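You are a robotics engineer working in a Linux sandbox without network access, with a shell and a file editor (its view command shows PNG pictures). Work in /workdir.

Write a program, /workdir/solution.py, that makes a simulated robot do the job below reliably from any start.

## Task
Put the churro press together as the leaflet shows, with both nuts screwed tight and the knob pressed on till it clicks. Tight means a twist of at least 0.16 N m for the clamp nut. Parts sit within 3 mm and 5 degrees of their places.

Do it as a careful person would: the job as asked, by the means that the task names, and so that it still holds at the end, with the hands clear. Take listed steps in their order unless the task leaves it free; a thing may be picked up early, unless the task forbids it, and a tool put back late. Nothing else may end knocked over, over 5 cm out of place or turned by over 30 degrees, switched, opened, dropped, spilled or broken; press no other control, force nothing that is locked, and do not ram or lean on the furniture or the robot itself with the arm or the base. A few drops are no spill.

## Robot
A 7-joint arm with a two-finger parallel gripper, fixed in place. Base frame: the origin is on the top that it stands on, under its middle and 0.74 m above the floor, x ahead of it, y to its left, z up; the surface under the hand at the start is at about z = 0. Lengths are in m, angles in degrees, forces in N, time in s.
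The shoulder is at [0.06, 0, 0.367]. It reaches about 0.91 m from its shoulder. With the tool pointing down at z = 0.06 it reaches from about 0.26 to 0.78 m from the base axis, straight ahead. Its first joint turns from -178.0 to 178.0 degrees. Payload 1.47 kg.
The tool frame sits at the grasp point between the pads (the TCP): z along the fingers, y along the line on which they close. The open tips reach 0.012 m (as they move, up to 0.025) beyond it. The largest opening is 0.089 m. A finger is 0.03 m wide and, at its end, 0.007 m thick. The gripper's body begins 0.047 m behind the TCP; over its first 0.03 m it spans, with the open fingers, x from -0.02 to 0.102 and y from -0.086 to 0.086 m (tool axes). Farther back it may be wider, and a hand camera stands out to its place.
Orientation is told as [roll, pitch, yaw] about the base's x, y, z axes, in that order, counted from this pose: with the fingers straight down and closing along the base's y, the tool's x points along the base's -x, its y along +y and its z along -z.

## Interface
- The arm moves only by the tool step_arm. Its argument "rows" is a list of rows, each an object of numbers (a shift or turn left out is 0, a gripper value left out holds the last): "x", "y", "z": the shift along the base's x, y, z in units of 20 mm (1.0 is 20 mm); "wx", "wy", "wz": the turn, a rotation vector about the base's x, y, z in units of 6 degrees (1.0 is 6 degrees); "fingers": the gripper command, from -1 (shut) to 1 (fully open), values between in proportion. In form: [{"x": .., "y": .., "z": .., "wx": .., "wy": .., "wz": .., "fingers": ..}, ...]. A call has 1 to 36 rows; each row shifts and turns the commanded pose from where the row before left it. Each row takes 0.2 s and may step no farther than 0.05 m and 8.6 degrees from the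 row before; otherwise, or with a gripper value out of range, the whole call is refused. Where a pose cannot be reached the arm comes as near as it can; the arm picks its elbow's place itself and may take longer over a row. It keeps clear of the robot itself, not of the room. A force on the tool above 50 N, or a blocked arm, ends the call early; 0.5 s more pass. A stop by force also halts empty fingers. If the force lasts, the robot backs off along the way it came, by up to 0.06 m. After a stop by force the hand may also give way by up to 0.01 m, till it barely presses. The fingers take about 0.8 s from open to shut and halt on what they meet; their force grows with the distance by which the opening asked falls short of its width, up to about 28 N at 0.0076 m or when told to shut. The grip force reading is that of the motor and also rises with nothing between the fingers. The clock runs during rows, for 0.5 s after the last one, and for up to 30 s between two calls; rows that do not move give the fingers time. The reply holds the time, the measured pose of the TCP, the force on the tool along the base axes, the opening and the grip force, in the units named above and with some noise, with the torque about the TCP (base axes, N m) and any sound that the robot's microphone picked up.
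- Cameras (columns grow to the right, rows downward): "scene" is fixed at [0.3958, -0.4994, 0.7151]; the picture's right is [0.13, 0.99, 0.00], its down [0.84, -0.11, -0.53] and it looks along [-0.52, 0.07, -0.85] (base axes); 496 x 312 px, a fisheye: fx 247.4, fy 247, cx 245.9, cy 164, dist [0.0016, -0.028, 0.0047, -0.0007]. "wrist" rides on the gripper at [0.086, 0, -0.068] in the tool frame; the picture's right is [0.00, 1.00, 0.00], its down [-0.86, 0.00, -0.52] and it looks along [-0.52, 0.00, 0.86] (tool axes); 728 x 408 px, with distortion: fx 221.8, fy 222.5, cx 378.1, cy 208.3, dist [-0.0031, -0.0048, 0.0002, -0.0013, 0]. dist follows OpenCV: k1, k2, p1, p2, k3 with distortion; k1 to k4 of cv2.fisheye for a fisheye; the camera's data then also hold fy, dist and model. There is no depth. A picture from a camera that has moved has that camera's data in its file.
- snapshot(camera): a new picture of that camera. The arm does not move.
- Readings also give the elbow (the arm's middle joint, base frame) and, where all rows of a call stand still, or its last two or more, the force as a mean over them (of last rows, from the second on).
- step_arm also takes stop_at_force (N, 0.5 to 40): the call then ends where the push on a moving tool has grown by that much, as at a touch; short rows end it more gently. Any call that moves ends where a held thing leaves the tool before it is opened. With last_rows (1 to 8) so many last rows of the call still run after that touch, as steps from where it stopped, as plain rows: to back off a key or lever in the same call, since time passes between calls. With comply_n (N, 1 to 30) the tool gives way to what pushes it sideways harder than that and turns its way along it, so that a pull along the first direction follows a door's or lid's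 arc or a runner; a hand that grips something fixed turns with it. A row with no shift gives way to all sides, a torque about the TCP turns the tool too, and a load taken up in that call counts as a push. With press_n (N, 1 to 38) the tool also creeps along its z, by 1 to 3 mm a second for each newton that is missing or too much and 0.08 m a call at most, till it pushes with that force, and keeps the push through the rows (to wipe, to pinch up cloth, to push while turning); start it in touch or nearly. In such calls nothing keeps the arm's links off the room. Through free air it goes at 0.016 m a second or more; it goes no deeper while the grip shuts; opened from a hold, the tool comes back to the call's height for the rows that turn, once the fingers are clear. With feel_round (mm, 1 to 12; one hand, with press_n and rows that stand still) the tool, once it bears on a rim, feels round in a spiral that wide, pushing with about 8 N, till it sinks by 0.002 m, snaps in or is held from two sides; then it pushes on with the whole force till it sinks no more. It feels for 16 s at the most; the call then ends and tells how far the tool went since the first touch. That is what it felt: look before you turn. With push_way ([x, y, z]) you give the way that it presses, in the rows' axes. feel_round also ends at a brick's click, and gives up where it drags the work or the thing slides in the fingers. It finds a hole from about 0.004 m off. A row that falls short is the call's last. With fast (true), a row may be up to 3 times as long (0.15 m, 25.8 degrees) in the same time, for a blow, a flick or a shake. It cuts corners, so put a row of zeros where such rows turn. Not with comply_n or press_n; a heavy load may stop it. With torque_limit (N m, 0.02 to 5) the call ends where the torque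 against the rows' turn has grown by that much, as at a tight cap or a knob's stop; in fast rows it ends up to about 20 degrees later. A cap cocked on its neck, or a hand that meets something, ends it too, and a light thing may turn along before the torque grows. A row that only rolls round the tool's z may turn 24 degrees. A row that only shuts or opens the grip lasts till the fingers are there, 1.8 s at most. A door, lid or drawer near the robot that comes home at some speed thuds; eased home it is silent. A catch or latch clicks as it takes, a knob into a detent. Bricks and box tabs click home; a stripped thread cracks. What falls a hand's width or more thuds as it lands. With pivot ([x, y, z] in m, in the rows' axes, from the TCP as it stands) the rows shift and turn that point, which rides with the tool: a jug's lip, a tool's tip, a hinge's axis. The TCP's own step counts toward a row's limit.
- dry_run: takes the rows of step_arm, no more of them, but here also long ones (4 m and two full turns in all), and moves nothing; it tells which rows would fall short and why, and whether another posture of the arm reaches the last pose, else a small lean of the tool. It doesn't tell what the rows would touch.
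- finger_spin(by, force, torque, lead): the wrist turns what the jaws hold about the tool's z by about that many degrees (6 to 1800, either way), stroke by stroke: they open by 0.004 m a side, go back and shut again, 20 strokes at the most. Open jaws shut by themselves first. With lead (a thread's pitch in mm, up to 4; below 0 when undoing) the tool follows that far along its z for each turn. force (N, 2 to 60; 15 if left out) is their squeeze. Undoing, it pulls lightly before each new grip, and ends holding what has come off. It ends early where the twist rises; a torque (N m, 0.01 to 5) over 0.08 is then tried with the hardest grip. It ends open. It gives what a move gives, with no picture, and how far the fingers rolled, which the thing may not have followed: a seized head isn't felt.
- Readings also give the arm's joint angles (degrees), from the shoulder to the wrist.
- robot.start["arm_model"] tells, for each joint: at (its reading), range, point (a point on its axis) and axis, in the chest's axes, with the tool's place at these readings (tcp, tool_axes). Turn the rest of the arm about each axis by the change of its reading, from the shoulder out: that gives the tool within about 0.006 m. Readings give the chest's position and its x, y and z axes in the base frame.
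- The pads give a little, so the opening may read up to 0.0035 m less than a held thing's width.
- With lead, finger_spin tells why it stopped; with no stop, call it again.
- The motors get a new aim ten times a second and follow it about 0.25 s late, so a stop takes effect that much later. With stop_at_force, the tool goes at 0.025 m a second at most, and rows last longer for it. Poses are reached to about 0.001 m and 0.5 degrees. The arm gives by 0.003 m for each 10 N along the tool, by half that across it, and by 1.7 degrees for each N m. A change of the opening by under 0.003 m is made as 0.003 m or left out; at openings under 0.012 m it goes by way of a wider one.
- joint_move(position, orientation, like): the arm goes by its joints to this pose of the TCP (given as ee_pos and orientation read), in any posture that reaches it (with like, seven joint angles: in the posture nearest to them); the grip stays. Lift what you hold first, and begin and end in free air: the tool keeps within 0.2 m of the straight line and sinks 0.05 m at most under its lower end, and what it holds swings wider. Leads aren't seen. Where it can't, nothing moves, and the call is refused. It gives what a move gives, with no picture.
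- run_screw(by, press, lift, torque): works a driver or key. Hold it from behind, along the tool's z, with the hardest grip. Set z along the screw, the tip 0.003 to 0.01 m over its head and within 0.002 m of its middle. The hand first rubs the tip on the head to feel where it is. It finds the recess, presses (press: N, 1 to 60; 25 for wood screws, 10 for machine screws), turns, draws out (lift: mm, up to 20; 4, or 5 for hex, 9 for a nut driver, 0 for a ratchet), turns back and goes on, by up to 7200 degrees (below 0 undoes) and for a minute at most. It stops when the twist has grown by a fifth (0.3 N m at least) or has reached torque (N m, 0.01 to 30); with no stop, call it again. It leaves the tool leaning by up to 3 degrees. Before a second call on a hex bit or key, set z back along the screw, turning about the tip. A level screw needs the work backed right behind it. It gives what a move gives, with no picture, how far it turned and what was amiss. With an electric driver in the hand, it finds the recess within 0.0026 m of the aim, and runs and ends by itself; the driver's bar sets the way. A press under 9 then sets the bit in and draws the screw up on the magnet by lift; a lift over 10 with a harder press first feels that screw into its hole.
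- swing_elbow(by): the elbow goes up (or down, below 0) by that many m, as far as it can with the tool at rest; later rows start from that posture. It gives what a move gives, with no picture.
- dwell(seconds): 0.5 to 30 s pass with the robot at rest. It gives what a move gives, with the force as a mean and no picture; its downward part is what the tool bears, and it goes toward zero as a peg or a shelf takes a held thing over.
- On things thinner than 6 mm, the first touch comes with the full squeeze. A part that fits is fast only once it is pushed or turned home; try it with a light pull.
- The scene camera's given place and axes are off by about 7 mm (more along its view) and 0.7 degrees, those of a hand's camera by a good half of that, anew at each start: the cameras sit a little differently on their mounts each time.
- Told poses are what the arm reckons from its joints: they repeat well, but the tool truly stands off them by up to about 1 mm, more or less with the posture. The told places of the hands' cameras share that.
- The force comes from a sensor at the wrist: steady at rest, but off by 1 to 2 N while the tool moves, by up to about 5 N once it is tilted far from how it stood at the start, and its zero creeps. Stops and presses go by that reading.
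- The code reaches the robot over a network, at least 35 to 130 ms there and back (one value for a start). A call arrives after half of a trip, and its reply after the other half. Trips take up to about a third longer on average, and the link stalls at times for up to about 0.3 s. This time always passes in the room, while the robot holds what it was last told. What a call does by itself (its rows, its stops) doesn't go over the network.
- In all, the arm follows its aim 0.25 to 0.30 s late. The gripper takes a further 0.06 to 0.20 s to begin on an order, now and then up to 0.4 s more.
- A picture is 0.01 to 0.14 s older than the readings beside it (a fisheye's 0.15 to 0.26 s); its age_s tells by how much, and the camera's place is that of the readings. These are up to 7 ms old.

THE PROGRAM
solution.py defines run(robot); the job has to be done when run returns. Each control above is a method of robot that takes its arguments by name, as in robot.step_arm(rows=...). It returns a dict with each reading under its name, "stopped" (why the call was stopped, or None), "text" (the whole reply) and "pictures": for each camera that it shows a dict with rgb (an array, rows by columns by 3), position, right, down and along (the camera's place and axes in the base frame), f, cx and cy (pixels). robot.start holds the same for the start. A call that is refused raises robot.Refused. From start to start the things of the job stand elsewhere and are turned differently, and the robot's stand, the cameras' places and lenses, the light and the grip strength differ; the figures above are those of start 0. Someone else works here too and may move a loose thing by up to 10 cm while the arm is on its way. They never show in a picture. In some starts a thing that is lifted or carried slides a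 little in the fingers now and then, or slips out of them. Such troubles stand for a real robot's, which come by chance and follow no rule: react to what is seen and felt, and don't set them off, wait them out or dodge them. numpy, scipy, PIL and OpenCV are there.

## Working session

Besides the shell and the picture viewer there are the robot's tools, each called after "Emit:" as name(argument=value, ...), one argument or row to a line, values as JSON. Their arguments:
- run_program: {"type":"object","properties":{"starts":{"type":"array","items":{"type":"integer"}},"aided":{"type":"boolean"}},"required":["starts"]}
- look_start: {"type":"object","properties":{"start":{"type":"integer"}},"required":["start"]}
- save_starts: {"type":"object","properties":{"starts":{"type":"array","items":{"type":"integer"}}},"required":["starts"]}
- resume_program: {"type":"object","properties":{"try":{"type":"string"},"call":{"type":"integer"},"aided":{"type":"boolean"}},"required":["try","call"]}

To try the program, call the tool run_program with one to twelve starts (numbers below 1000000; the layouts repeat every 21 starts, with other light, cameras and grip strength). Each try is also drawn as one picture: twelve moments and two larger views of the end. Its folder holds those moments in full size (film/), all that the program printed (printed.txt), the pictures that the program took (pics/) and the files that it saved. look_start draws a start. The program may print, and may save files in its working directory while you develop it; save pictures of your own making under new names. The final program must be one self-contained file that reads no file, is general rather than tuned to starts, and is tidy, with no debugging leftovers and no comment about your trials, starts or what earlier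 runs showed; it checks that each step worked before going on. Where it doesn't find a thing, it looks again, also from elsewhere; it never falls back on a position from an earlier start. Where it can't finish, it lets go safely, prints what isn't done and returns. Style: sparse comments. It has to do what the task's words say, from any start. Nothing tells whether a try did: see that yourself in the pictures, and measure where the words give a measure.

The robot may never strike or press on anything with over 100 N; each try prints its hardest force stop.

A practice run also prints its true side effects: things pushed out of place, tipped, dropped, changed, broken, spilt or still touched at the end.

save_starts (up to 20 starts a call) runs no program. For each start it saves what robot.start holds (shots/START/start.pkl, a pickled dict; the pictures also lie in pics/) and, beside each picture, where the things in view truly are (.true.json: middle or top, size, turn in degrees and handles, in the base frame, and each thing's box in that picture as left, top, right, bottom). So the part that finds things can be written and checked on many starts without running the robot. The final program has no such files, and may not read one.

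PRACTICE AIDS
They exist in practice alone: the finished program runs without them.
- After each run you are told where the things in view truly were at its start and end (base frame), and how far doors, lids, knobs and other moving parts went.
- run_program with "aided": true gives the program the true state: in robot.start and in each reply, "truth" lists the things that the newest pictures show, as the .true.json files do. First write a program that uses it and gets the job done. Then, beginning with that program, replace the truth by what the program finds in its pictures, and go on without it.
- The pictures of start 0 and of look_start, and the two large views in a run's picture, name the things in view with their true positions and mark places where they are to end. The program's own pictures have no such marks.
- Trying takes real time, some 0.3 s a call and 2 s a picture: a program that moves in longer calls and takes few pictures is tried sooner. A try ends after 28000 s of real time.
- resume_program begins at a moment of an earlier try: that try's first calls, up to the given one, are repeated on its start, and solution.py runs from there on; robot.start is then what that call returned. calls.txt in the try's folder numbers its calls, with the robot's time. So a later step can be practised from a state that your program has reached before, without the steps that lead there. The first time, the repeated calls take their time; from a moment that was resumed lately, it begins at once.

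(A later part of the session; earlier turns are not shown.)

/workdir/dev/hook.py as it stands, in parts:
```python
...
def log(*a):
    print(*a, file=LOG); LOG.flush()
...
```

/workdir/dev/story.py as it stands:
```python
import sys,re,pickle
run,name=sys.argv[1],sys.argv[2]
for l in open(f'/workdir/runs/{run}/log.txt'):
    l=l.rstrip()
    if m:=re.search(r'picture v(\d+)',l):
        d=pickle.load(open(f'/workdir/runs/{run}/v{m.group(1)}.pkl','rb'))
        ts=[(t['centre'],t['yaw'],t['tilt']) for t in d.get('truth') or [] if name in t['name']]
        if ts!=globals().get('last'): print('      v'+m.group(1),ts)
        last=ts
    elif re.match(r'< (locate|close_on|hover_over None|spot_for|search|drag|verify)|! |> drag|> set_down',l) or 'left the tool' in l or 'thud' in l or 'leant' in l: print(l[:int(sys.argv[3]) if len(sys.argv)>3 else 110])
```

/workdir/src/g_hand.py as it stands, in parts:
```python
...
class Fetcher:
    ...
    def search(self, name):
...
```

```bash
cd /workdir && awk '/> put_in knob/{f=1} f' runs/054_start267/log.txt | cut -c1-260 | head -60
```

```text
> put_in knob
> turn_for knob
< turn_for 5.498
   #940 dry every row is in reach
   #941 step_ 7 t 1911.6 [0.3194, -0.1875, 0.1114] [-0.4, 0.1, 157.0] F [0.6, -0.8, -1.2] M [0.14, 0.09, 0.0] op 0.0471 26.4 J [-40, 2, 4, 160, 1, 19, -14] 
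   #942 step_ 14 t 1915.0 [0.2547, -0.1406, 0.3212] [-0.3, 0.1, 156.9] F [0.8, -0.5, -0.9] M [0.09, 0.12, -0.01] op 0.0471 26.1 J [-40, -49, 3, 157, 3, 72, -15] 
   #943 step_ 4 t 1916.4 [0.2388, -0.1288, 0.3211] [-0.3, 0.1, 156.9] F [0.7, -0.7, -1.1] M [0.12, 0.12, 0.0] op 0.0471 25.7 J [-39, -54, 3, 159, 2, 75, -15] 
   #944 step_ 2 6 t 1918.0 [0.2221, -0.1169, 0.3209] [-0.3, 0.1, 156.9] F [0.6, -0.6, -1.0] M [0.09, 0.1, -0.01] op 0.0471 26.3 J [-39, -60, 2, 161, 2, 79, -15] 
> check_held
   #945 picture v170
  fit <297.9 -322.9 -0.2 h-0.0 t0.1> inhand <-0.7 -0.2 37.1 h126.5 t179.8> 0.93
  fit <222.1 -116.9 284.1 h30.4 t0.2> inhand <-0.8 -0.4 36.9 h126.5 t179.8> 0.51
  fit <217.8 -115.5 281.0 h30.2 t6.9> inhand <-5.3 0.1 40.0 h126.6 t172.9> 0.45
< check_held False <-0.7 -0.2 37.1 h126.5 t179.9>
   #946 step_ 4 t 1919.6 [0.2223, -0.1172, 0.3086] [-0.3, 0.1, 156.9] F [0.9, -0.7, -1.1] M [0.11, 0.15, -0.01] op 0.0471 25.8 J [-39, -60, 2, 163, 2, 77, -15] 
> lower <221.9 -116.6 248.0 h30.4 t0.0> 0.26 0.25
   #947 step_ 19 2.5 t 1923.6 [0.2228, -0.1168, 0.2877] [-0.3, 0.1, 156.9] F [0.8, -0.3, 0.3] M [0.14, 0.08, 0.0] op 0.0471 26.1 J [-40, -60, 3, 167, 3, 73, -16] ["stop 17: FORCE lies on the row's line, as far along as the tool got"]
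< lower None <222.4 -116.2 250.6 h30.4 t0.2>
> check_held
   #948 picture v171
  fit <297.9 -322.9 -0.2 h-0.0 t0.1> inhand <-0.7 -0.2 37.1 h126.5 t179.8> 0.93
  fit <222.3 -116.5 250.7 h30.4 t0.3> inhand <-0.8 -0.3 37.0 h126.5 t179.8> 0.56
  fit <218.3 -115.2 247.8 h30.3 t5.7> inhand <-5.0 0.0 39.9 h126.6 t174.2> 0.46
< check_held False <-0.7 -0.2 37.1 h126.5 t179.9>
> press_on
   #949 step_ 10 16 t 1926.3 [0.2247, -0.1181, 0.285] [-0.3, 0.6, 156.9] F [-1.4, 2.2, 16.5] M [0.21, 0.13, 0.0] op 0.0471 26.2 J [-40, -60, 3, 167, 3, 72, -16] 
   #950 step_ 10 24 t 1928.9 [0.2247, -0.1186, 0.2847] [-0.3, 0.8, 156.9] F [-2.6, 3.3, 23.7] M [0.25, 0.18, 0.0] op 0.0471 26.2 J [-40, -60, 3, 167, 3, 72, -16] 
   #951 step_ 10 34 t 1931.5 [0.2266, -0.1191, 0.2753] [-0.4, 1.2, 156.9] F [-2.7, 3.9, 30.8] M [0.31, 0.07, 0.0] op 0.0468 25.5 J [-39, -59, 3, 169, 3, 69, -16] 
   #952 step_ 7 t 1933.5 [0.2217, -0.1159, 0.2752] [-0.1, -0.1, 156.9] F [4.8, -1.1, 7.8] M [0.17, -0.03, 0.0] op 0.0468 24.9 J [-39, -60, 3, 168, 3, 71, -15] 
! press_on Failed the knob does not click
! put_in Failed the knob does not click
> mend knob
   #953 dwell 1 t 1935.0 [0.2217, -0.1159, 0.2752] [-0.1, -0.2, 156.9] F [4.7, -1.1, 7.7] M [0.17, 0.0, 0.01] op 0.0468 25.9 J [-39, -59, 3, 168, 3, 71, -15] 
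> put_away
   #954 step_ 7 6 t 1936.1 [0.2212, -0.1155, 0.2754] [-0.2, -0.5, 156.9] F [3.6, -1.3, -1.0] M [0.12, 0.06, 0.0] op 0.0468 25.5 J [-39, -59, 3, 168, 3, 71, -15] ["stop 2: FORCE lies on the row's line, as far along as the tool got"]
   #955 step_ 1 t 1937.3 [0.2193, -0.1148, 0.2752] [-0.2, -1.0, 156.9] F [0.6, -0.7, -0.7] M [0.12, 0.1, -0.01] op 0.0605 0.1 J [-39, -59, 3, 168, 3, 72, -15] 
< put_away None
> regrip knob
   #956 step_ 1 t 1938.1 [0.2193, -0.1148, 0.2752] [-0.2, -1.0, 156.9] F [0.7, -0.6, -0.7] M [0.11, 0.11, -0.01] op 0.0605 0.0 J [-39, -59, 3, 168, 3, 72, -15] 
   #957 step_ 4 t 1939.5 [0.2202, -0.1159, 0.2885] [0.3, -0.5, 156.9] F [0.7, -0.6, -0.7] M [0.11, 0.12, -0.01] op 0.0605 0.1 J [-39, -60, 3, 166, 2, 74, -15] 
   #958 step_ 2 4 t 1940.4 [0.2194, -0.1154, 0.2859] [0.3, -0.5, 156.9] F [0.7, -0.5, -0.9] M [0.08, 0.11, -0.01] op 0.0605 0.0 J [-39, -60, 3, 167, 2, 74, -15] 
   #959 step_ 1 t 1941.6 [0.2195, -0.1154, 0.2861] [0.3, -0.5, 156.9] F [0.5, -0.4, -0.3] M [0.09, 0.08, -0.01] op 0.0471 25.2 J [-39, -60, 3, 167, 2, 74, -15] 
< regrip True
> press_on
   #960 step_ 10 16 t 1944.2 [0.221, -0.1167, 0.2859] [0.1, 0.0, 157.0] F [-1.9, 2.7, 16.6] M [0.26, 0.07, 0.01] op 0.0471 25.1 J [-39, -60, 3, 167, 2, 73, -15] ['heard: snap']
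< press_on None
   #961 step_ 1 t 1945.0 [0.2206, -0.1167, 0.286] [-0.1, 0.0, 157.0] F [-3.8, 2.8, 15.7] M [0.23, 0.11, 0.02] op 0.0471 25.3 J [-39, -60, 2, 167, 2, 73, -15] 
   #962 step_ 1 t 1946.4 [0.2204, -0.1166, 0.2859] [-0.1, -0.1, 156.9] F [0.9, -0.7, -0.6] M [0.12, 0.15, -0.01] op 0.0601 0.0 J [-39, -60, 2, 167, 2, 73, -15] 
   #963 step_ 3 t 1947.6 [0.2197, -0.1159, 0.2977] [0.4, -0.5, 156.9] F [0.9, -0.6, -0.9] M [0.11, 0.15, -0.01] op 0.0601 0.0 J [-39, -60, 3, 165, 2, 76, -15] 
   #964 step_ 1 t 1948.4 [0.2198, -0.1159, 0.2976] [0.4, -0.5, 156.9] F [0.7, -0.7, -0.8] M [0.11, 0.11, -0.01] op 0.0601 0.1 J [-39, -60, 3, 165, 2, 76, -15] 
   #965 step_ 3 t 1949.6 [0.2197, -0.1157, 0.3448] [0.4, -0.5, 156.9] F [0.8, -0.6, -0.7] M [0.11, 0.13, -0.01] op 0.0601 0.1 J [-39, -60, 2, 157, 2, 83, -15] 
   #966 picture v172
> verify knob v172
  fit <222.1 -118.0 247.8 h75.4 t0.0> inhand <3.5 0.1 97.1 h81.5 t179.4> 0.88
< verify True
< mend True
< fit_part None
> leave
   #967 step_ 5 t 1951.3 [0.2196, -0.1156, 0.395] [0.4, -0.5, 156.9] F [0.9, -0.6, -0.7] M [0.1, 0.15, -0.01] op 0.0601 0.1 J [-38, -58, 2, 148, 1, 90, -14] 
   #968 step_ 6 t 1953.2 [0.3273, -0.1937, 0.4201] [-0.2, 0.1, 156.9] F [0.5, -0.4, -0.7] M [0.07, 0.1, 0.0] op 0.0601 0.1 J [-39, -29, 2, 129, 1, 80, -14] 
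```

```bash
cd /workdir && cat > /tmp/knob.py <<'E'
import glob,re
for d in sorted(glob.glob('runs/04[3-9]_start*')+glob.glob('runs/05*_start*')):
    try: L=open(d+'/log.txt').read().split('\n')
    except: continue
    for i,l in enumerate(L):
        if l.startswith('> press_on'):
            prev=[x for x in L[max(0,i-12):i] if x.startswith('< lower') or x.startswith('< regrip')]
            out=[]
            for x in L[i+1:i+5]:
                if not x.startswith('   #'): break
                m=re.search(r'step_ 10 (\d+) t \S+ \[(.*?)\] \[(.*?)\] F \[(.*?)\] M \[(.*?)\]',x)
                if m: out.append(f"{m[1]}N z{m[2].split(',')[2]} F{m[4].replace(' ','')}"+(' SNAP' if 'snap' in x else ''))
            print(d[5:], prev[-1][8:] if prev else '', ' | '.join(out))
E
python3 /tmp/knob.py | cut -c1-250
```

```text
044_start235 None <507.7 166.4 250.0 h36.9 t0.1> 16N z 0.2867 F-2.6,-1.4,15.7 | 24N z 0.2853 F-7.3,-4.2,23.4 SNAP
044_start236 None <305.6 -158.2 249.6 h-30.0 t0.1> 16N z 0.2861 F-1.1,0.7,15.0 | 24N z 0.2852 F-5.6,2.1,23.2 SNAP
044_start238 None <256.3 100.5 248.9 h70.5 t0.1> 16N z 0.2852 F-1.6,0.0,15.4 | 24N z 0.2842 F-2.0,-0.1,24.3 SNAP
044_start239 None <283.9 -350.7 249.6 h5.1 t0.2> 16N z 0.2862 F-1.3,1.5,14.6 | 24N z 0.285 F-1.7,5.1,23.0 SNAP
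044_start241 None <292.0 -44.0 249.3 h30.9 t0.2> 16N z 0.2861 F-1.4,0.6,15.6 | 24N z 0.2851 F-6.6,0.8,24.4 SNAP
044_start243 None <444.7 90.1 249.7 h23.8 t0.2> 16N z 0.2866 F-2.4,-0.6,14.9 | 24N z 0.285 F-4.6,-1.8,22.8 SNAP
044_start244 None <469.8 -130.3 250.5 h47.0 t0.1> 16N z 0.2865 F-4.3,2.2,16.6 | 24N z 0.2855 F-8.5,3.5,24.2 SNAP
044_start245 None <267.0 -136.9 249.4 h12.8 t0.1> 16N z 0.2858 F-1.3,0.6,15.8 | 24N z 0.285 F-2.7,5.1,25.3 SNAP
044_start246 None <222.4 -116.2 250.0 h15.3 t0.0> 16N z 0.2861 F0.9,0.7,16.3 SNAP
048_start247 None <321.8 -303.2 249.1 h13.4 t0.1> 16N z 0.2854 F-1.5,1.7,16.1 | 24N z 0.2843 F-2.7,4.7,25.0 SNAP
048_start248 None <503.0 -141.2 249.9 h-15.9 t0.1> 16N z 0.2856 F-2.6,0.6,15.1 | 24N z 0.2844 F-6.7,3.3,22.4 SNAP
048_start249 None <538.6 -92.4 249.4 h24.3 t0.1> 16N z 0.2856 F-1.3,-0.1,14.9 | 24N z 0.2846 F-6.1,2.3,23.7 SNAP
048_start250 None <340.2 -350.1 249.9 h24.0 t0.1> 16N z 0.2856 F-0.6,1.4,15.3 | 24N z 0.2846 F-3.0,5.2,24.4 SNAP
048_start251 None <289.2 -179.2 249.3 h53.4 t0.3> 16N z 0.2855 F-1.2,1.5,15.7 | 24N z 0.2842 F-5.9,2.2,22.6 SNAP
048_start252 None <276.4 -366.5 250.0 h-6.0 t0.5> 16N z 0.2868 F0.4,1.0,15.8 | 24N z 0.2854 F-0.2,2.6,24.0 SNAP
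048_start253 None <409.3 29.7 249.7 h37.3 t0.3> 16N z 0.2864 F-4.9,-2.2,15.9 | 24N z 0.2853 F-7.1,-3.7,23.2 SNAP
048_start254 None <500.7 -44.6 251.5 h12.5 t0.3> 16N z 0.2835 F-3.1,-2.2,15.3 SNAP
048_start256 None <505.4 167.6 250.1 h37.2 t0.4> 16N z 0.2863 F-3.2,-0.8,15.5 | 24N z 0.285 F-8.4,-3.4,23.5 SNAP
048_start257 None <304.8 -161.4 249.8 h-24.7 t0.1> 16N z 0.2864 F-0.6,1.2,16.1 | 24N z 0.2855 F-3.4,1.7,23.6 SNAP
050_start261 None <511.3 -131.2 250.5 h-8.3 t0.2> 16N z 0.2865 F-1.5,0.8,15.6 | 24N z 0.2853 F-6.9,1.0,24.4 SNAP
050_start262 None <291.5 -44.1 249.0 h30.9 t0.0> 16N z 0.2855 F-1.6,0.8,15.2 | 24N z 0.2845 F-6.8,1.1,23.8 SNAP
051_start263 None <288.8 213.7 249.5 h34.1 t0.2> 16N z 0.2859 F-0.7,-1.8,15.8 | 24N z 0.2847 F-5.4,-4.6,25.0 SNAP
051_start264 None <445.7 91.7 250.5 h23.9 t0.4> 16N z 0.2859 F-2.1,-0.7,15.3 | 24N z 0.2849 F-6.0,-2.4,23.6 SNAP
051_start265 None <471.0 -128.5 249.9 h46.7 t0.2> 16N z 0.2865 F-3.9,3.0,17.4 | 24N z 0.2852 F-7.0,4.1,23.0 SNAP
051_start266 None <268.0 -134.2 249.0 h-31.9 t0.1> 16N z 0.2864 F-1.0,1.3,15.5 | 24N z 0.2851 F-4.4,2.0,23.8 SNAP
051_start268 None <320.7 -304.3 249.7 h13.6 t0.2> 16N z 0.2855 F-1.3,2.2,14.3 | 24N z 0.2843 F-4.2,4.1,24.4 SNAP
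051_start269 None <505.1 -140.7 250.2 h-16.2 t0.2> 16N z 0.2871 F-1.3,0.6,15.6 | 24N z 0.2859 F-4.1,1.8,23.3 SNAP
051_start272 None <288.2 -178.1 248.7 h-41.1 t0.3> 16N z 0.2861 F-3.0,0.4,17.1 | 24N z 0.2845 F-5.6,1.9,23.4 SNAP
051_start274 None <408.2 29.5 250.0 h17.1 t0.2> 16N z 0.2864 F-1.9,-0.2,16.7 | 24N z 0.2852 F-3.7,-2.8,22.3 SNAP
052_start271 None <341.9 -349.2 250.3 h24.0 t0.2> 16N z 0.2844 F-1.7,1.5,15.6 SNAP
052_start273 None <278.7 -367.2 250.0 h24.1 t0.3> 16N z 0.2861 F-1.3,2.4,15.7 | 24N z 0.2849 F-4.0,5.8,23.5 SNAP
052_start275 None <501.5 -43.3 249.6 h57.7 t0.1> 16N z 0.2857 F-1.3,0.7,15.4 | 24N z 0.2847 F-3.9,0.2,23.3 SNAP
052_start276 None <474.6 40.1 250.1 h56.4 t0.1> 16N z 0.2866 F-2.5,-0.9,15.7 | 24N z 0.2854 F-2.9,-1.1,23.3 SNAP
052_start277 None <506.7 168.2 249.2 h22.1 t0.1> 16N z 0.2856 F-4.7,-1.0,15.8 | 24N z 0.2844 F-9.1,-2.6,23.3 SNAP
052_start278 None <304.0 -159.6 251.0 h-35.1 t0.3> 16N z 0.2838 F0.0,2.3,14.1 SNAP
052_start279 None <301.1 234.3 249.6 h-17.0 t0.2> 16N z 0.2859 F-1.5,-1.6,15.6 | 24N z 0.2842 F-2.8,-5.0,23.6 SNAP
052_start280 None <255.9 104.4 250.5 h69.8 t0.3> 16N z 0.284 F-2.1,-5.3,15.6 SNAP
052_start281 None <284.0 -349.9 249.7 h4.9 t0.3> 16N z 0.2858 F-1.0,3.4,15.6 | 24N z 0.285 F-4.3,5.2,22.9 SNAP
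052_start282 None <509.5 -133.7 249.8 h-8.3 t0.2> 16N z 0.2855 F-3.1,3.1,16.1 | 24N z 0.2846 F-7.5,5.7,25.0 SNAP
054_start267 None <222.4 -116.2 250.6 h30.4 t0.2> 16N z 0.285 F-1.4,2.2,16.5 | 24N z 0.2847 F-2.6,3.3,23.7 | 34N z 0.2753 F-2.7,3.9,30.8
054_start267  True 16N z 0.2859 F-1.9,2.7,16.6 SNAP
054_start271 None <341.7 -349.4 250.1 h23.9 t0.0> 16N z 0.2853 F-2.2,2.0,15.7 | 24N z 0.2843 F-5.2,5.7,23.0 SNAP
054_start283 None <289.6 -42.8 249.8 h-9.3 t0.0> 16N z 0.2856 F-1.7,0.4,15.0 | 24N z 0.2847 F-2.9,0.9,24.0 SNAP
054_start285 None <440.3 90.4 250.4 h23.7 t0.1> 16N z 0.2875 F-1.8,1.4,14.8 SNAP
054_start286 None <469.9 -129.4 249.4 h-18.0 t0.4> 16N z 0.286 F-2.6,0.5,15.6 | 24N z 0.2852 F-6.5,3.0,23.3 SNAP
054_start287 None <268.8 -134.3 250.9 h13.1 t0.5> 16N z 0.2856 F-2.1,1.9,14.6 | 24N z 0.2848 F-6.3,4.2,23.4 | 34N z 0.2808 F-6.7,3.7,31.8
054_start287  True 16N z 0.2856 F-0.7,0.3,15.2 | 24N z 0.2844 F-7.0,1.6,24.2 SNAP
054_start288 None <221.2 -115.3 247.6 h95.6 t0.1> 16N z 0.2848 F-0.5,1.2,15.2 | 24N z 0.2839 F-1.5,3.2,24.3 SNAP
054_start289 None <321.0 -303.0 249.8 h13.6 t0.3> 16N z 0.2847 F-1.1,-0.7,15.2 SNAP
054_start290 None <503.1 -139.8 250.2 h-15.7 t0.1> 16N z 0.2867 F-1.5,-0.4,16.2 | 24N z 0.2857 F-3.5,0.3,25.1 SNAP
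054_start301 None <256.3 101.8 249.6 h55.1 t0.1> 16N z 0.2855 F-2.9,-4.0,16.0 | 24N z 0.2842 F-5.6,-6.2,22.8 SNAP
```

```bash
cd /workdir && python3 dev/story.py 054_start284 barrel 2>&1 | cut -c1-220 | head -150
```

```text
      v000 [([0.504, 0.039, 0.055], 69.0, 0)]
< locate <431.6 233.7 0.0 h178.2 t0.0>
< close_on True <-0.0 -26.3 32.8 h179.7 t179.9>
< verify True
< locate <97.8 461.8 0.0 h67.3 t0.0>
< close_on True <-0.9 -22.9 27.1 h179.8 t179.8>
! put_in Failed the part slipped out of the fingers
< search True
> drag plate
< drag None
< hover_over None
< hover_over None
< locate <209.9 438.1 0.0 h84.0 t0.0>
< close_on True <-0.7 23.1 27.0 h179.9 t179.6>
< verify True
< locate <305.8 689.9 0.0 h-0.0 t0.0>
< close_on True <-10.4 0.2 46.5 h-109.5 t170.2>
> set_down
< spot_for_held (<289.7 631.9 47.6 h-109.6 t170.2> ((<306.3 691.4 91.7 h-109.2 t170.0> <306.3 691.4 100.0 h-10
< locate <288.7 630.2 0.0 h-0.0 t0.0>
< close_on True <-0.7 0.2 46.0 h-109.9 t179.9>
! put_in Failed the part slipped out of the fingers
< search True
< locate <484.0 314.1 29.5 h-120.0 t90.0>
< hover_over None
> drag holder
< drag None
< hover_over None
< locate None
< hover_over None
< locate <463.1 322.7 29.5 h-140.0 t90.0>
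< hover_over None
< locate <462.1 323.7 29.5 h-140.0 t90.0>
< close_on True <23.6 -0.2 24.1 h-0.3 t110.2>
> set_down
< spot_for_held (<178.5 472.6 42.3 h5.0 t140.0> ((<439.1 304.5 121.2 h-140.0 t160.0> <439.1 304.5 154.2 h-140.
< locate <169.0 473.1 0.0 h5.8 t0.0>
< hover_over None
< locate <169.1 473.0 0.0 h5.8 t0.0>
< close_on True <-0.3 0.1 46.5 h-108.8 t179.8>
< verify True
< locate <322.2 435.4 0.0 h-0.0 t0.0>
< close_on True <0.1 0.2 48.6 h-121.1 t179.8>
< verify True
< locate <329.6 519.0 0.0 h-0.0 t0.0>
< close_on True <0.9 0.2 24.6 h-117.1 t179.7>
< verify True
< locate <503.7 40.0 0.0 h-0.0 t0.0>
      v080 [([0.504, 0.04, 0.055], 69.0, 0)]
< close_on True <-0.2 0.3 106.2 h-174.6 t180.0>
   #420 step_ 8 t 758.3 [0.4835, 0.0741, 0.3001] [0.0, 0.0, -169.5] F [0.1, -0.1, -0.1] M [0.02, 0.02, 0.0] op
! put_in Failed the part slipped out of the fingers
      v081 [([0.575, 0.081, 0.026], 94.0, 90)]
< search True
< locate <517.0 82.0 25.5 h-0.0 t90.0>
      v090 [([0.575, 0.082, 0.026], 90.0, 90)]
< close_on True <-67.3 0.0 -19.8 h179.9 t60.0>
> set_down
< spot_for_held (<561.8 -134.4 76.0 h165.0 t110.0> ((<584.7 82.0 125.1 h180.0 t150.0> <584.7 82.0 163.8 h180.0
   #472 step_ 1 t 845.0 [0.5624, -0.134, 0.2051] [-0.5, 70.0, 164.5] F [0.6, -0.3, -1.2] M [-0.02, -0.13, 0.05
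      v091 [([0.617, -0.144, 0.026], 79.0, 90)]
< locate <567.4 -135.6 25.5 h-10.0 t90.0>
< hover_over None
< locate <560.4 -134.6 25.5 h-10.0 t90.0>
      v095 [([0.617, -0.144, 0.025], 79.0, 90)]
< close_on True <-55.5 0.1 -32.8 h179.8 t44.3>
> set_down
< spot_for_held (<562.0 -134.4 64.1 h165.0 t110.0> ((<622.1 -145.5 86.6 h170.0 t134.0> <622.1 -145.5 123.3 h17
      v096 [([0.554, -0.132, 0.026], 75.0, 90)]
< locate <500.4 -115.7 25.5 h-15.0 t90.0>
      v098 [([0.555, -0.13, 0.025], 75.0, 90)]
< close_on True <-72.6 0.2 2.4 h179.9 t80.2>
> set_down
< spot_for_held (<556.2 -132.9 81.6 h165.0 t106.0> ((<569.3 -134.1 84.8 h165.0 t170.0> <569.3 -134.1 122.4 h16
      v099 [([0.604, -0.145, 0.026], 75.0, 90)]
< locate <553.3 -128.9 25.5 h-15.0 t90.0>
< hover_over None
< locate <550.3 -129.9 25.5 h-15.0 t90.0>
      v103 [([0.604, -0.144, 0.025], 76.0, 90)]
< close_on True <-61.3 0.1 -27.1 h179.9 t51.6>
> set_down
< spot_for_held (<561.9 -134.4 70.0 h165.0 t110.0> ((<613.4 -146.8 86.6 h165.0 t142.0> <613.4 -146.8 123.3 h16
      v104 [([0.56, -0.134, 0.026], 76.0, 90)]
< locate <505.5 -116.9 25.5 h-15.0 t90.0>
      v106 [([0.56, -0.132, 0.025], 75.0, 90)]
< close_on True <-72.9 0.5 1.1 h179.6 t80.3>
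> set_down
< spot_for_held (<557.6 -133.1 81.4 h165.0 t106.0> ((<574.4 -135.4 84.8 h165.0 t170.0> <574.4 -135.4 122.4 h16
      v107 [([0.605, -0.147, 0.026], 74.0, 90)]
< locate <554.4 -129.9 25.5 h-15.0 t90.0>
< hover_over None
< locate <549.4 -132.9 25.5 h-15.0 t90.0>
      v111 [([0.605, -0.148, 0.025], 74.0, 90)]
< close_on True <-61.4 0.2 -27.6 h179.8 t52.1>
> set_down
< spot_for_held (<562.6 -134.6 69.8 h165.0 t110.0> ((<612.5 -149.8 86.6 h165.0 t142.0> <612.5 -149.8 123.3 h16
      v112 [([0.554, -0.131, 0.026], 74.0, 90)]
< locate <499.4 -114.9 25.5 h-15.0 t90.0>
      v114 [([0.554, -0.13, 0.025], 75.0, 90)]
< close_on True <-71.5 0.3 2.3 h179.7 t80.1>
> set_down
< spot_for_held (<556.0 -132.8 80.5 h165.0 t106.0> ((<568.3 -133.4 84.8 h165.0 t170.0> <568.3 -133.4 122.4 h16
      v115 [([0.602, -0.145, 0.026], 75.0, 90)]
< locate <551.2 -129.5 25.5 h-15.0 t90.0>
< hover_over None
< locate <546.2 -130.5 25.5 h-15.0 t90.0>
      v119 [([0.602, -0.146, 0.025], 74.0, 90)]
< close_on True <-60.7 0.2 -27.6 h179.8 t52.1>
> set_down
< spot_for_held (<562.4 -134.6 69.2 h165.0 t110.0> ((<609.3 -147.4 86.6 h165.0 t142.0> <609.3 -147.4 123.3 h16
! take Failed the barrel could not be taken
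      v120 [([0.559, -0.133, 0.026], 75.0, 90)]
< locate <504.9 -115.6 25.5 h-15.0 t90.0>
      v125 [([0.56, -0.131, 0.025], 75.0, 90)]
< close_on True <-72.5 0.1 2.2 h179.9 t80.0>
> set_down
< spot_for_held (<556.3 -133.0 81.4 h165.0 t106.0> ((<573.8 -134.1 84.8 h165.0 t170.0> <573.8 -134.1 122.4 h16
      v126 [([0.601, -0.145, 0.026], 75.0, 90)]
< locate <551.0 -129.9 25.5 h-15.0 t90.0>
< hover_over None
< locate <546.0 -130.9 25.5 h-15.0 t90.0>
      v130 [([0.601, -0.146, 0.025], 75.0, 90)]
< close_on True <-60.8 0.1 -27.2 h179.9 t51.9>
> set_down
< spot_for_held (<562.0 -134.5 69.4 h165.0 t110.0> ((<609.0 -147.8 86.6 h165.0 t142.0> <609.0 -147.8 123.3 h16
      v131 [([0.564, -0.134, 0.026], 75.0, 90)]
< locate <508.6 -119.6 25.5 h-15.0 t90.0>
      v133 [([0.563, -0.134, 0.025], 75.0, 90)]
< close_on True <-72.6 0.1 2.2 h179.9 t80.0>
> set_down
< spot_for_held (<556.2 -132.9 81.6 h165.0 t106.0> ((<577.5 -138.1 84.8 h165.0 t170.0> <577.5 -138.1 122.4 h16
      v134 [([0.601, -0.143, 0.026], 75.0, 90)]
< locate <550.7 -126.2 25.5 h-15.0 t90.0>
< hover_over None
< locate <547.7 -127.2 25.5 h-15.0 t90.0>
      v138 [([0.602, -0.142, 0.025], 76.0, 90)]
< close_on True <-59.7 0.1 -26.4 h179.9 t52.1>
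> set_down
< spot_for_held (<561.0 -134.2 68.6 h165.0 t110.0> ((<610.8 -144.1 86.6 h165.0 t142.0> <610.8 -144.1 123.3 h16
      v139 [([0.559, -0.134, 0.026], 76.0, 90)]
< locate <504.4 -117.5 25.5 h-15.0 t90.0>
      v141 [([0.559, -0.133, 0.025], 75.0, 90)]
< close_on True <-73.0 0.1 3.1 h180.0 t80.4>
> set_down
< spot_for_held (<555.9 -132.8 82.0 h165.0 t106.0> ((<573.3 -136.0 84.8 h165.0 t170.0> <573.3 -136.0 122.4 h16
      v142 [([0.602, -0.145, 0.026], 75.0, 90)]
< locate <552.0 -129.6 25.5 h-15.0 t90.0>
< hover_over None
< locate <547.0 -130.6 25.5 h-15.0 t90.0>
      v146 [([0.602, -0.145, 0.025], 75.0, 90)]
```

```bash
cd /workdir && cat src/f_plan.py
```

```text
# ---------------------------------------------------------------- choosing grips and ways

Grip = namedtuple('Grip', 'at facing width tip spare fits')  # fits: good for putting the part in
Grasp = namedtuple('Grasp', 'hand grip direct')
TIPS = {'holder': 0.025, 'nozzle': 0.025, 'ring': 0.002, 'barrel': 0.083, 'plunger': 0.126, 'nut': 0.003,
        'collar': 0.002, 'knob': 0.014}
WAISTS = {'pan': 0.009, 'holder': 0.031, 'nozzle': 0.033, 'barrel': 0.07, 'plunger': 0.06, 'nut': 0.0095,
          'collar': 0.006, 'knob': 0.022}
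LEANS = (0, 10, 20, 30, 38, 46, 54)
HEIGHTS = (0.1, 0.16, 0.22, 0.28, 0.33, 0.38, 0.43, 0.48)
ENDS, ALL_ROUND = np.radians([0, 180]), np.radians(np.arange(0, 360, 15))


def width_of(name):
    return 2 * ROD_RADIUS if name == 'plunger' else 2 * shape(name).half[1]


def grips(name, facings=ALL_ROUND):
    if name == 'pan':
        return ([Grip((0, y), a, 0.003, 0.007, 0.018, True) for y in (-0.0265, 0.0265) for a in ENDS]
                + [Grip((x, 0), a + np.pi / 2, 0.003, 0.006, 0.018, False) for x in (-0.0435, 0.0435) for a in ENDS]
                + [Grip((x, 0), a, 0.056, 0.003, 0.012, False) for x in (-0.02, 0, 0.02) for a in ENDS])
    along = np.linspace(-0.07, 0.07, 7)
    if name == 'plate':
        return ([Grip((0, y), a, 0.0083, 0.002, 0.016, True) for y in (-0.0228, 0.0228) for a in ENDS]
                + [Grip((x, 0), a, 0.054, 0.002, 0.011, False) for x in along for a in ENDS])
    if name == 'bar':
        return [Grip((x, 0), a, 0.036, 0.002, 0.012, abs(x) < 0.001) for x in along for a in ENDS]
    return [Grip((0, 0), a, width_of(name), TIPS[kind(name)], 0.012, True) for a in facings]


def grips_as_it_lies(name, pose):
    """A level frame, and in it the grips. A toppled part is taken at its waist."""
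    radial = ALL_ROUND + to_polar(pose)[0] - yaw_of(pose)
    if upright(pose):
        return pose, grips(name, radial)
    x, y, z = apply(pose, UP * WAISTS[kind(name)])
    spots, facings = ((-0.028, 0.028), ENDS) if shape(name).long else ([0], radial if tilt_of(pose) > 3 else ENDS)
    spare = 0.012 if tilt_of(pose) > 3 else 0.018
    ground = BASE_TOP * (apply(pose, shape(name).points)[:, 2].min() > ON_STAND / 2)
    return flat(x, y, yaw_of(pose), ground), [Grip((along, 0), a, width_of(name), z - ground - 0.009, spare, False)
                                              for along in spots for a in facings]


def hand_for(grip, lean=0.0, roll=0.0):
    """The tool pose in the grip's frame. A leaning finger takes the part with its lower corner."""
    axes = about_z(grip.facing) @ rotation([roll, 0, 0]) @ rotation([0, lean, 0]) @ DOWN
    aside = np.interp(abs(lean), [0, 0.26, 0.79], [0, 0.008, 0.013])
    low = (0.015 - aside) * abs(np.sin(lean)) + (grip.width / 2 + 0.012) * abs(np.sin(roll))
    height = max(grip.tip, 0.002 + low)
    tip = np.array([*grip.at, height]) - np.sign(lean) * aside * axes[:, 0]
    return frame(tip - tip_reach(grip.width) * axes[:, 2], axes)


def backed(hand, by=0.06):
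    return hand @ frame([0, 0, -by])


def lowest_of(spheres):
    return (spheres[:, 2] - spheres[:, 3]).min()


def room(hand, opening, obstacles, also=(), load=None):
    """By how much the arm stands clear of the obstacles, beyond a margin; also is only for the hand's body."""
    arm = posture(hand)
    if arm is None or abs(arm.joints[6]) > 162:
        return -1.0
    fingers, body = placed(hand, finger_spheres(round(opening, 3))), placed(hand, HAND_SPHERES)
    gaps = [clearance(fingers, obstacles) - 0.002, clearance(body, obstacles + list(also)) - 0.006,
            clearance(arm.spheres, obstacles + MOUNT[:1]) - 0.008, clearance(np.vstack([fingers, body]), MOUNT) - 0.012,
            lowest_of(body) - 0.006, lowest_of(arm.spheres) - 0.015]
    if load is not None:
        gaps.append(clearance(placed(hand, load), obstacles + MOUNT) - 0.002)
    return min(gaps)


def folded(hand):
    """Whether the pose is so near the base that the elbow is at its stop, or a leaning hand cannot back off."""
    if hand[2, 2] > -0.85:
        back = posture(backed(hand))
        if back is None or clearance(back.spheres[1:5], MOUNT) < 0.045:
            return True
    return posture(hand).joints[3] > 177


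def wrings(poses):
    """Whether the wrist passes straight while the hand leans sideways; the elbow strays there."""
    bends = [plan.joints[5] if plan else 0 for plan in map(posture, poses)]
    return any(abs(to_polar(pose)[4]) > 0.05 and (abs(bend) < 12 or bend * before < 0)
               for pose, bend, before in zip(poses, bends, bends[:1] + bends))


def wrung(hand):
    return wrings([raised(hand, up) for up in np.arange(0, 0.3 - hand[2, 3], 0.03)])


def discomfort(hand, margin, roll=0):
    return (0.015 - min(margin, 0.015)) / 0.005 + 10 * (margin < 0) + ((posture(hand).joints[6] - roll) / 150) ** 2


def settings(name, pose, hand, opening):
    """Tool poses, turned about the closing line, that set the part down; the more upright, the earlier."""
    held, found = inverse(hand) @ pose, []
    for angle in [0] if upright(pose) else np.radians(np.arange(-120, 121, 4)):
        axes = rotation(hand[:3, 1] * angle) @ hand[:3, :3]
        if upright(frame([0], axes) @ held):
            axes = rotation(swing(axes @ held[:3, 2], UP)) @ axes
        turned = frame([0], axes)
        foot = apply(turned @ held, shape(name).points)[:, 2].min()
        fall = max(0, foot - lowest_of(placed(turned, finger_spheres(round(opening, 3)))),
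                   foot + 0.008 - lowest_of(placed(turned, HAND_SPHERES)))
        wrist = fall - foot - WRIST_BACK * axes[2, 2] - WRIST_ASIDE * np.hypot(*axes[:2, 2])
        if wrist > 0.075 and fall < 0.012:
            found.append((tilt_of(turned @ held) / 0.1 + fall / 0.004, raised(turned, fall - foot)))
    return sorted(found, key=lambda item: item[0])


def grasps(name, pose, obstacles):
    """The ways to take a part that lies at the pose, the best first."""
    found, itself = [], columns_of(name, pose)
    level, choices = grips_as_it_lies(name, pose)
    rolls = (0, 6, 11) if shape(name).long and upright(pose) else (0,)
    for effort, lean, roll in sorted((lean / 12 + roll / 2, lean, roll) for lean in LEANS for roll in rolls):
        if found and min(cost for cost, _ in found) < 4 + effort:
            break
        for grip, a, b in product(choices, {lean, -lean}, {roll, -roll}):
            if grip.width * roll > 0.41:
                continue
            hand, opening = level @ hand_for(grip, *np.radians([a, b])), grip.width + grip.spare
            margin = room(hand, opening, obstacles, itself)
            if margin > -0.006 and not folded(hand):
                margin = min(margin, room(backed(hand), opening, obstacles))
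                direct = grip.fits and not effort
                outcomes = [(0, hand)] if upright(pose) else settings(name, pose, hand, grip.width)
                if margin > -0.006 and outcomes:
                    detour = 0 if direct else 4 + effort + abs(grip.at[0]) / 0.04 + 2 * outcomes[0][0]
                    found.append((discomfort(hand, margin) + detour + 12 * wrung(hand), Grasp(hand, grip, direct)))
    return [grasp for _, grasp in sorted(found, key=lambda item: item[0])]


def way_into_open(name, pose, table):
    """The level shift that takes a part farthest from other things without its running into one."""
    body, obstacles = placed(pose, shape(name).spheres), table.obstacles(but=name) + MOUNT
    least = [min(clearance(body, [one]), 0.004) - 0.002 for one in obstacles]

    def merit(shift):
        track = np.vstack([body + [*shift * s, 0] for s in (0.25, 0.5, 0.75, 1)])
        squeeze = min(0, *(clearance(track, [one]) - limit for one, limit in zip(obstacles, least)))
        end = body + [*shift, 0]
        space = min(clearance(end, obstacles), -outside(end[:, :2], table.top).max() - 0.04, 0.05)
        return space + 5 * squeeze - np.linalg.norm(shift) / 10

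    return max((about_z(angle) @ [length, 0, 0] for angle in ALL_ROUND for length in (0.05, 0.08, 0.11)), key=merit)


def rolls(name, pose):
    return 0.5 < tilt_of(pose) < 2.6 and not shape(name).long


def touch_points(name, pose, shift):
    """Efforts and points from which fingertips can draw a part: behind one that rolls, else on its top."""
    part, ahead = shape(name), unit(shift)
    if rolls(name, pose):
        across = pose[:3, 1] * (pose[:3, 1] @ ahead)
        return [(2 * rank + abs(z - WAISTS[kind(name)]) / 0.04, apply(pose, UP * z) + UP * radius - across * back)
                for _, _, z, radius in part.spheres
                for rank, back in enumerate((radius + 0.008, 0.75 * radius, 0.5 * radius))]
    middle = np.r_[part.middle(pose)[:2], apply(pose, part.points)[:, 2].max()]
    along = np.array([-0.7, -0.4, 0.4, 0.7] if part.long else [0]) * part.half[0]
    return [(abs(x) / 0.04 + 3 * y, middle + about_z(yaw_of(pose))[:, 0] * x + ahead * part.half[1] * y)
            for x in along for y in (0, 0.6)]


def pressings(name, pose, shift, obstacles):
    """Poses with the shut fingertips at a part, from which the hand can drag it; the best first."""
    found, points = [], touch_points(name, pose, shift)
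    leans = {(a * lean, b * lean) for lean in LEANS for a, b in ((1, 0), (-1, 0), (0, 1), (0, -1))}
    for facing, lean in product(ALL_ROUND, leans):
        turned = frame([0], about_z(facing) @ rotation(np.radians([*lean, 0])) @ DOWN)
        tips = placed(turned, finger_spheres(0))
        touching = np.r_[tips[tips[:, 2] - tips[:, 3] < lowest_of(tips) + 0.001, :2].mean(axis=0), lowest_of(tips)]
        for effort, point in points:
            hand = shifted(turned, point - touching)
            end = shifted(hand, shift - UP * rolls(name, pose) * point[2] / 2)
            margin = room(hand, 0, obstacles)
            if margin > -0.003 and not folded(hand):
                margin = min(margin, room(backed(hand), 0, obstacles), room(end, 0, obstacles))
                if margin > -0.003:
                    found.append((discomfort(hand, margin) + np.hypot(*lean) / 12 + effort + 12 * wrung(hand), hand))
    return [hand for _, hand in sorted(found, key=lambda item: item[0])]


def crossing_room(hand, opening, obstacles, load):
    spheres = [HAND_SPHERES, finger_spheres(round(opening, 3))] + ([] if load is None else [load])
    spheres, arm = placed(hand, np.vstack(spheres)), posture(hand)
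    if arm is None:
        return -1.0
    return min(clearance(spheres, obstacles + MOUNT), clearance(arm.spheres, obstacles), lowest_of(spheres) - 0.025)


def way(start, end, opening, obstacles, load=None, lowest=0.0):
    """The lowest route on which arm and load stay well clear, else the clearest; None if none is clear."""
    best, steep = (-0.004, None), max(start[2, 2], end[2, 2]) > -0.55
    for inside, erect in ((1.0, steep), (1.0, True), (0.45, True), (0.33, True)):
        for height in HEIGHTS:
            if height > max(end[2, 3] - 0.05, lowest):
                legs = route(start, end, height, inside, erect)
                margin = min([crossing_room(pose, opening, obstacles, load) for pose in legs[1]] + [1])
                if wrings(legs[0][-1:] + legs[1]):
                    margin = min(margin, 0)
                if margin > 0.02:
                    return legs
                if margin > best[0] + 0.002:
                    best = margin, legs
    return best[1]


def kept_low(start, across, opening, obstacles, load):
    """The same crossing, but rising only where it must."""
    def at(pose, height):
        return raised(pose, min(height - pose[2, 3], 0))

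    def clear(pose):
        return crossing_room(pose, opening, obstacles, load) > 0.025 and not folded(pose)

    poses, height, track = [], start[2, 3], [raised(start, HEIGHTS[-1])] + across
    for here, ahead in zip(track, across):
        before = height
        while height < ahead[2, 3] and not (clear(at(here, height)) and clear(at(ahead, height))):
            height += 0.03
        if height > before:
            foot = poses[-1] if poses else start
            top = raised(foot, min(height, ahead[2, 3]) - foot[2, 3])
            if posture(top) is None:
                return None
            poses += [foot] + between(foot, top, 0.04) + [top]
        poses.append(at(ahead, height))
    return poses + between(poses[-1], across[-1], 0.04)


def way_out(hand, opening, load, table):
    """The shortest level shift after which the load can rise past the robot's mount and the press."""
    obstacles, overhead = table.obstacles(), MOUNT + all_columns(table.fitted)
    choices = [(0.0, np.zeros(3))]
    for length, angle in product(np.arange(0, 0.1, 0.01), np.radians(np.arange(0, 360, 20))):
        shift = about_z(angle) @ [length, 0, 0]
        if clearance(placed(raised(shifted(hand, shift), 0.05), load), overhead) > 0.008:
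            margin = min(room(shifted(hand, shift * s), opening, obstacles, load=load) for s in (0.5, 1))
            if not length or margin > 0:
                return shift
            choices.append((1 + margin, shift))
    return max(choices, key=lambda choice: choice[0])[1]


def resting_places(name, held, setting, start, opening, table):
    """Free spots near the start for the setting, from which the part can be taken again from above."""
    part, obstacles = shape(name), table.obstacles(but=name)
    setting = shifted(setting, -part.middle(setting @ held)[:2])
    leaning = setting[2, 2] > -0.97
    pointing = np.arctan2(setting[1, 2], setting[0, 2]) if leaning else to_polar(start)[0]
    spots = [from_polar(a, r, 0) for a in np.radians(np.arange(-100, 101, 5)) for r in np.arange(0.28, 0.68, 0.03)]
    spots.sort(key=lambda spot: gap(spot, start))
    for space, spot in product((0.06, 0.025), spots):
        if outside(spot[:2, 3], table.top) > -0.06 - space:
            continue
        for turn in [0] if setting[2, 2] > -0.7 else np.radians([0, 20, -20, 40, -40, 70, -70]):
            hand = flat(*spot[:2, 3], to_polar(spot)[0] - pointing + turn) @ setting
            body = placed(hand @ held, part.spheres)
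            if outside(body[:, :2], table.top).max() > -0.07 or clearance(body, obstacles + MOUNT) < space:
                continue
            place = flat(*spot[:2, 3], yaw_of(hand @ held))
            again = (place @ hand_for(grip) for grip in grips(name) if grip.fits)
            if (all(room(pose, opening, obstacles) > min(0.01, lowest_of(placed(pose, HAND_SPHERES)) - 0.0065)
                    for pose in (hand, backed(hand), raised(hand, 0.06)))
                    and not (folded(hand) or wrung(hand))
                    and any(room(other, opening, obstacles) > 0.012 for other in again)):
                yield hand
                break
```

```bash
cd /workdir && awk '/> fit_part plunger/{f=1} /> fit_part bar$/{f=0} f' runs/054_start289/log.txt | grep -E "^(<|!|>) (locate|close_on|spot_for_held|take|drag|search|put_in)" | grep -v "^> \(locate\|spot\|close\)" | cut -c1-130 | head -120; python3 dev/story.py 054_start289 plunger | grep "^      v" | cut -c1-100 | tail -40
```

```text
> take plunger
< locate <500.5 -567.9 0.0 h-0.0 t0.0>
< close_on True <-26.6 1.2 149.3 h128.2 t170.2>
< spot_for_held (<395.6 -581.0 151.6 h119.9 t170.2> ((<501.1 -568.7 196.4 h127.7 t170.0> <501.1 -568.7 220.0 h127.7 t170.0> <5
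< locate <397.2 -579.1 0.0 h-7.7 t0.0>
< close_on True <-0.1 0.2 150.9 h127.8 t179.9>
< take None
> put_in plunger
! put_in Failed the part slipped out of the fingers
> take plunger
> search plunger
< search True
< locate <374.2 -412.9 34.2 h70.0 t97.0>
< locate <375.2 -415.9 23.2 h70.0 t97.0>
< locate <374.2 -412.9 34.2 h70.0 t97.0>
< locate <375.2 -415.9 23.2 h70.0 t97.0>
< locate <374.2 -414.9 34.2 h70.0 t97.0>
< locate <375.2 -415.9 23.2 h70.0 t97.0>
< locate <374.2 -412.9 34.2 h70.0 t97.0>
< locate <375.2 -415.9 23.2 h70.0 t97.0>
< locate <374.2 -414.9 34.2 h70.0 t97.0>
< locate <375.2 -415.9 23.2 h70.0 t97.0>
< locate <374.2 -412.9 34.2 h70.0 t97.0>
< locate <375.2 -415.9 23.2 h70.0 t97.0>
! take Failed the plunger could not be taken
> take plunger
< locate <374.2 -412.9 34.2 h70.0 t97.0>
< locate <375.2 -415.9 23.2 h70.0 t97.0>
< locate <374.2 -414.9 34.2 h70.0 t97.0>
< locate <375.2 -415.9 23.2 h70.0 t97.0>
< locate <374.2 -414.9 34.2 h70.0 t97.0>
< locate <375.2 -415.9 23.2 h70.0 t97.0>
< locate <374.2 -414.9 34.2 h70.0 t97.0>
< locate <375.2 -415.9 23.2 h70.0 t97.0>
< locate <374.2 -412.9 34.2 h70.0 t97.0>
< locate <375.2 -415.9 23.2 h70.0 t97.0>
< locate <374.2 -414.9 34.2 h70.0 t97.0>
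< locate <375.2 -415.9 23.2 h70.0 t97.0>
! take Failed the plunger could not be taken
> take plunger
< locate <374.2 -414.9 34.2 h70.0 t97.0>
< locate <375.2 -411.9 34.2 h70.0 t97.0>
< close_on True <-61.1 -0.1 -0.1 h-179.9 t73.2>
< spot_for_held (<156.5 -547.0 70.2 h100.0 t110.0> ((<405.9 -355.0 90.1 h-110.0 t170.0> <405.9 -355.0 130.1 h-110.0 t170.0> <4
< locate <152.3 -531.0 0.0 h-80.0 t0.0>
< close_on True <1.6 0.4 150.2 h179.8 t179.6>
< take None
> put_in plunger
< put_in None
      v000 [([0.501, -0.568, 0.076], 59.0, 0)]
      v091 []
      v093 [([0.501, -0.568, 0.076], 59.0, 0)]
      v100 [([0.502, -0.567, 0.077], 58.0, 0)]
      v101 [([0.398, -0.58, 0.076], 50.0, 0)]
      v104 [([0.401, -0.345, 0.021], -19.0, 91)]
      v171 [([0.4, -0.345, 0.021], -21.0, 91)]
      v172 [([0.153, -0.532, 0.076], -128.0, 0)]
      v176 [([0.322, -0.303, 0.318], -99.0, 0)]
      v177 [([0.322, -0.303, 0.184], -99.0, 0)]
      v184 [([0.321, -0.303, 0.184], -99.0, 0)]
      v228 [([0.322, -0.304, 0.184], -99.0, 0)]
```

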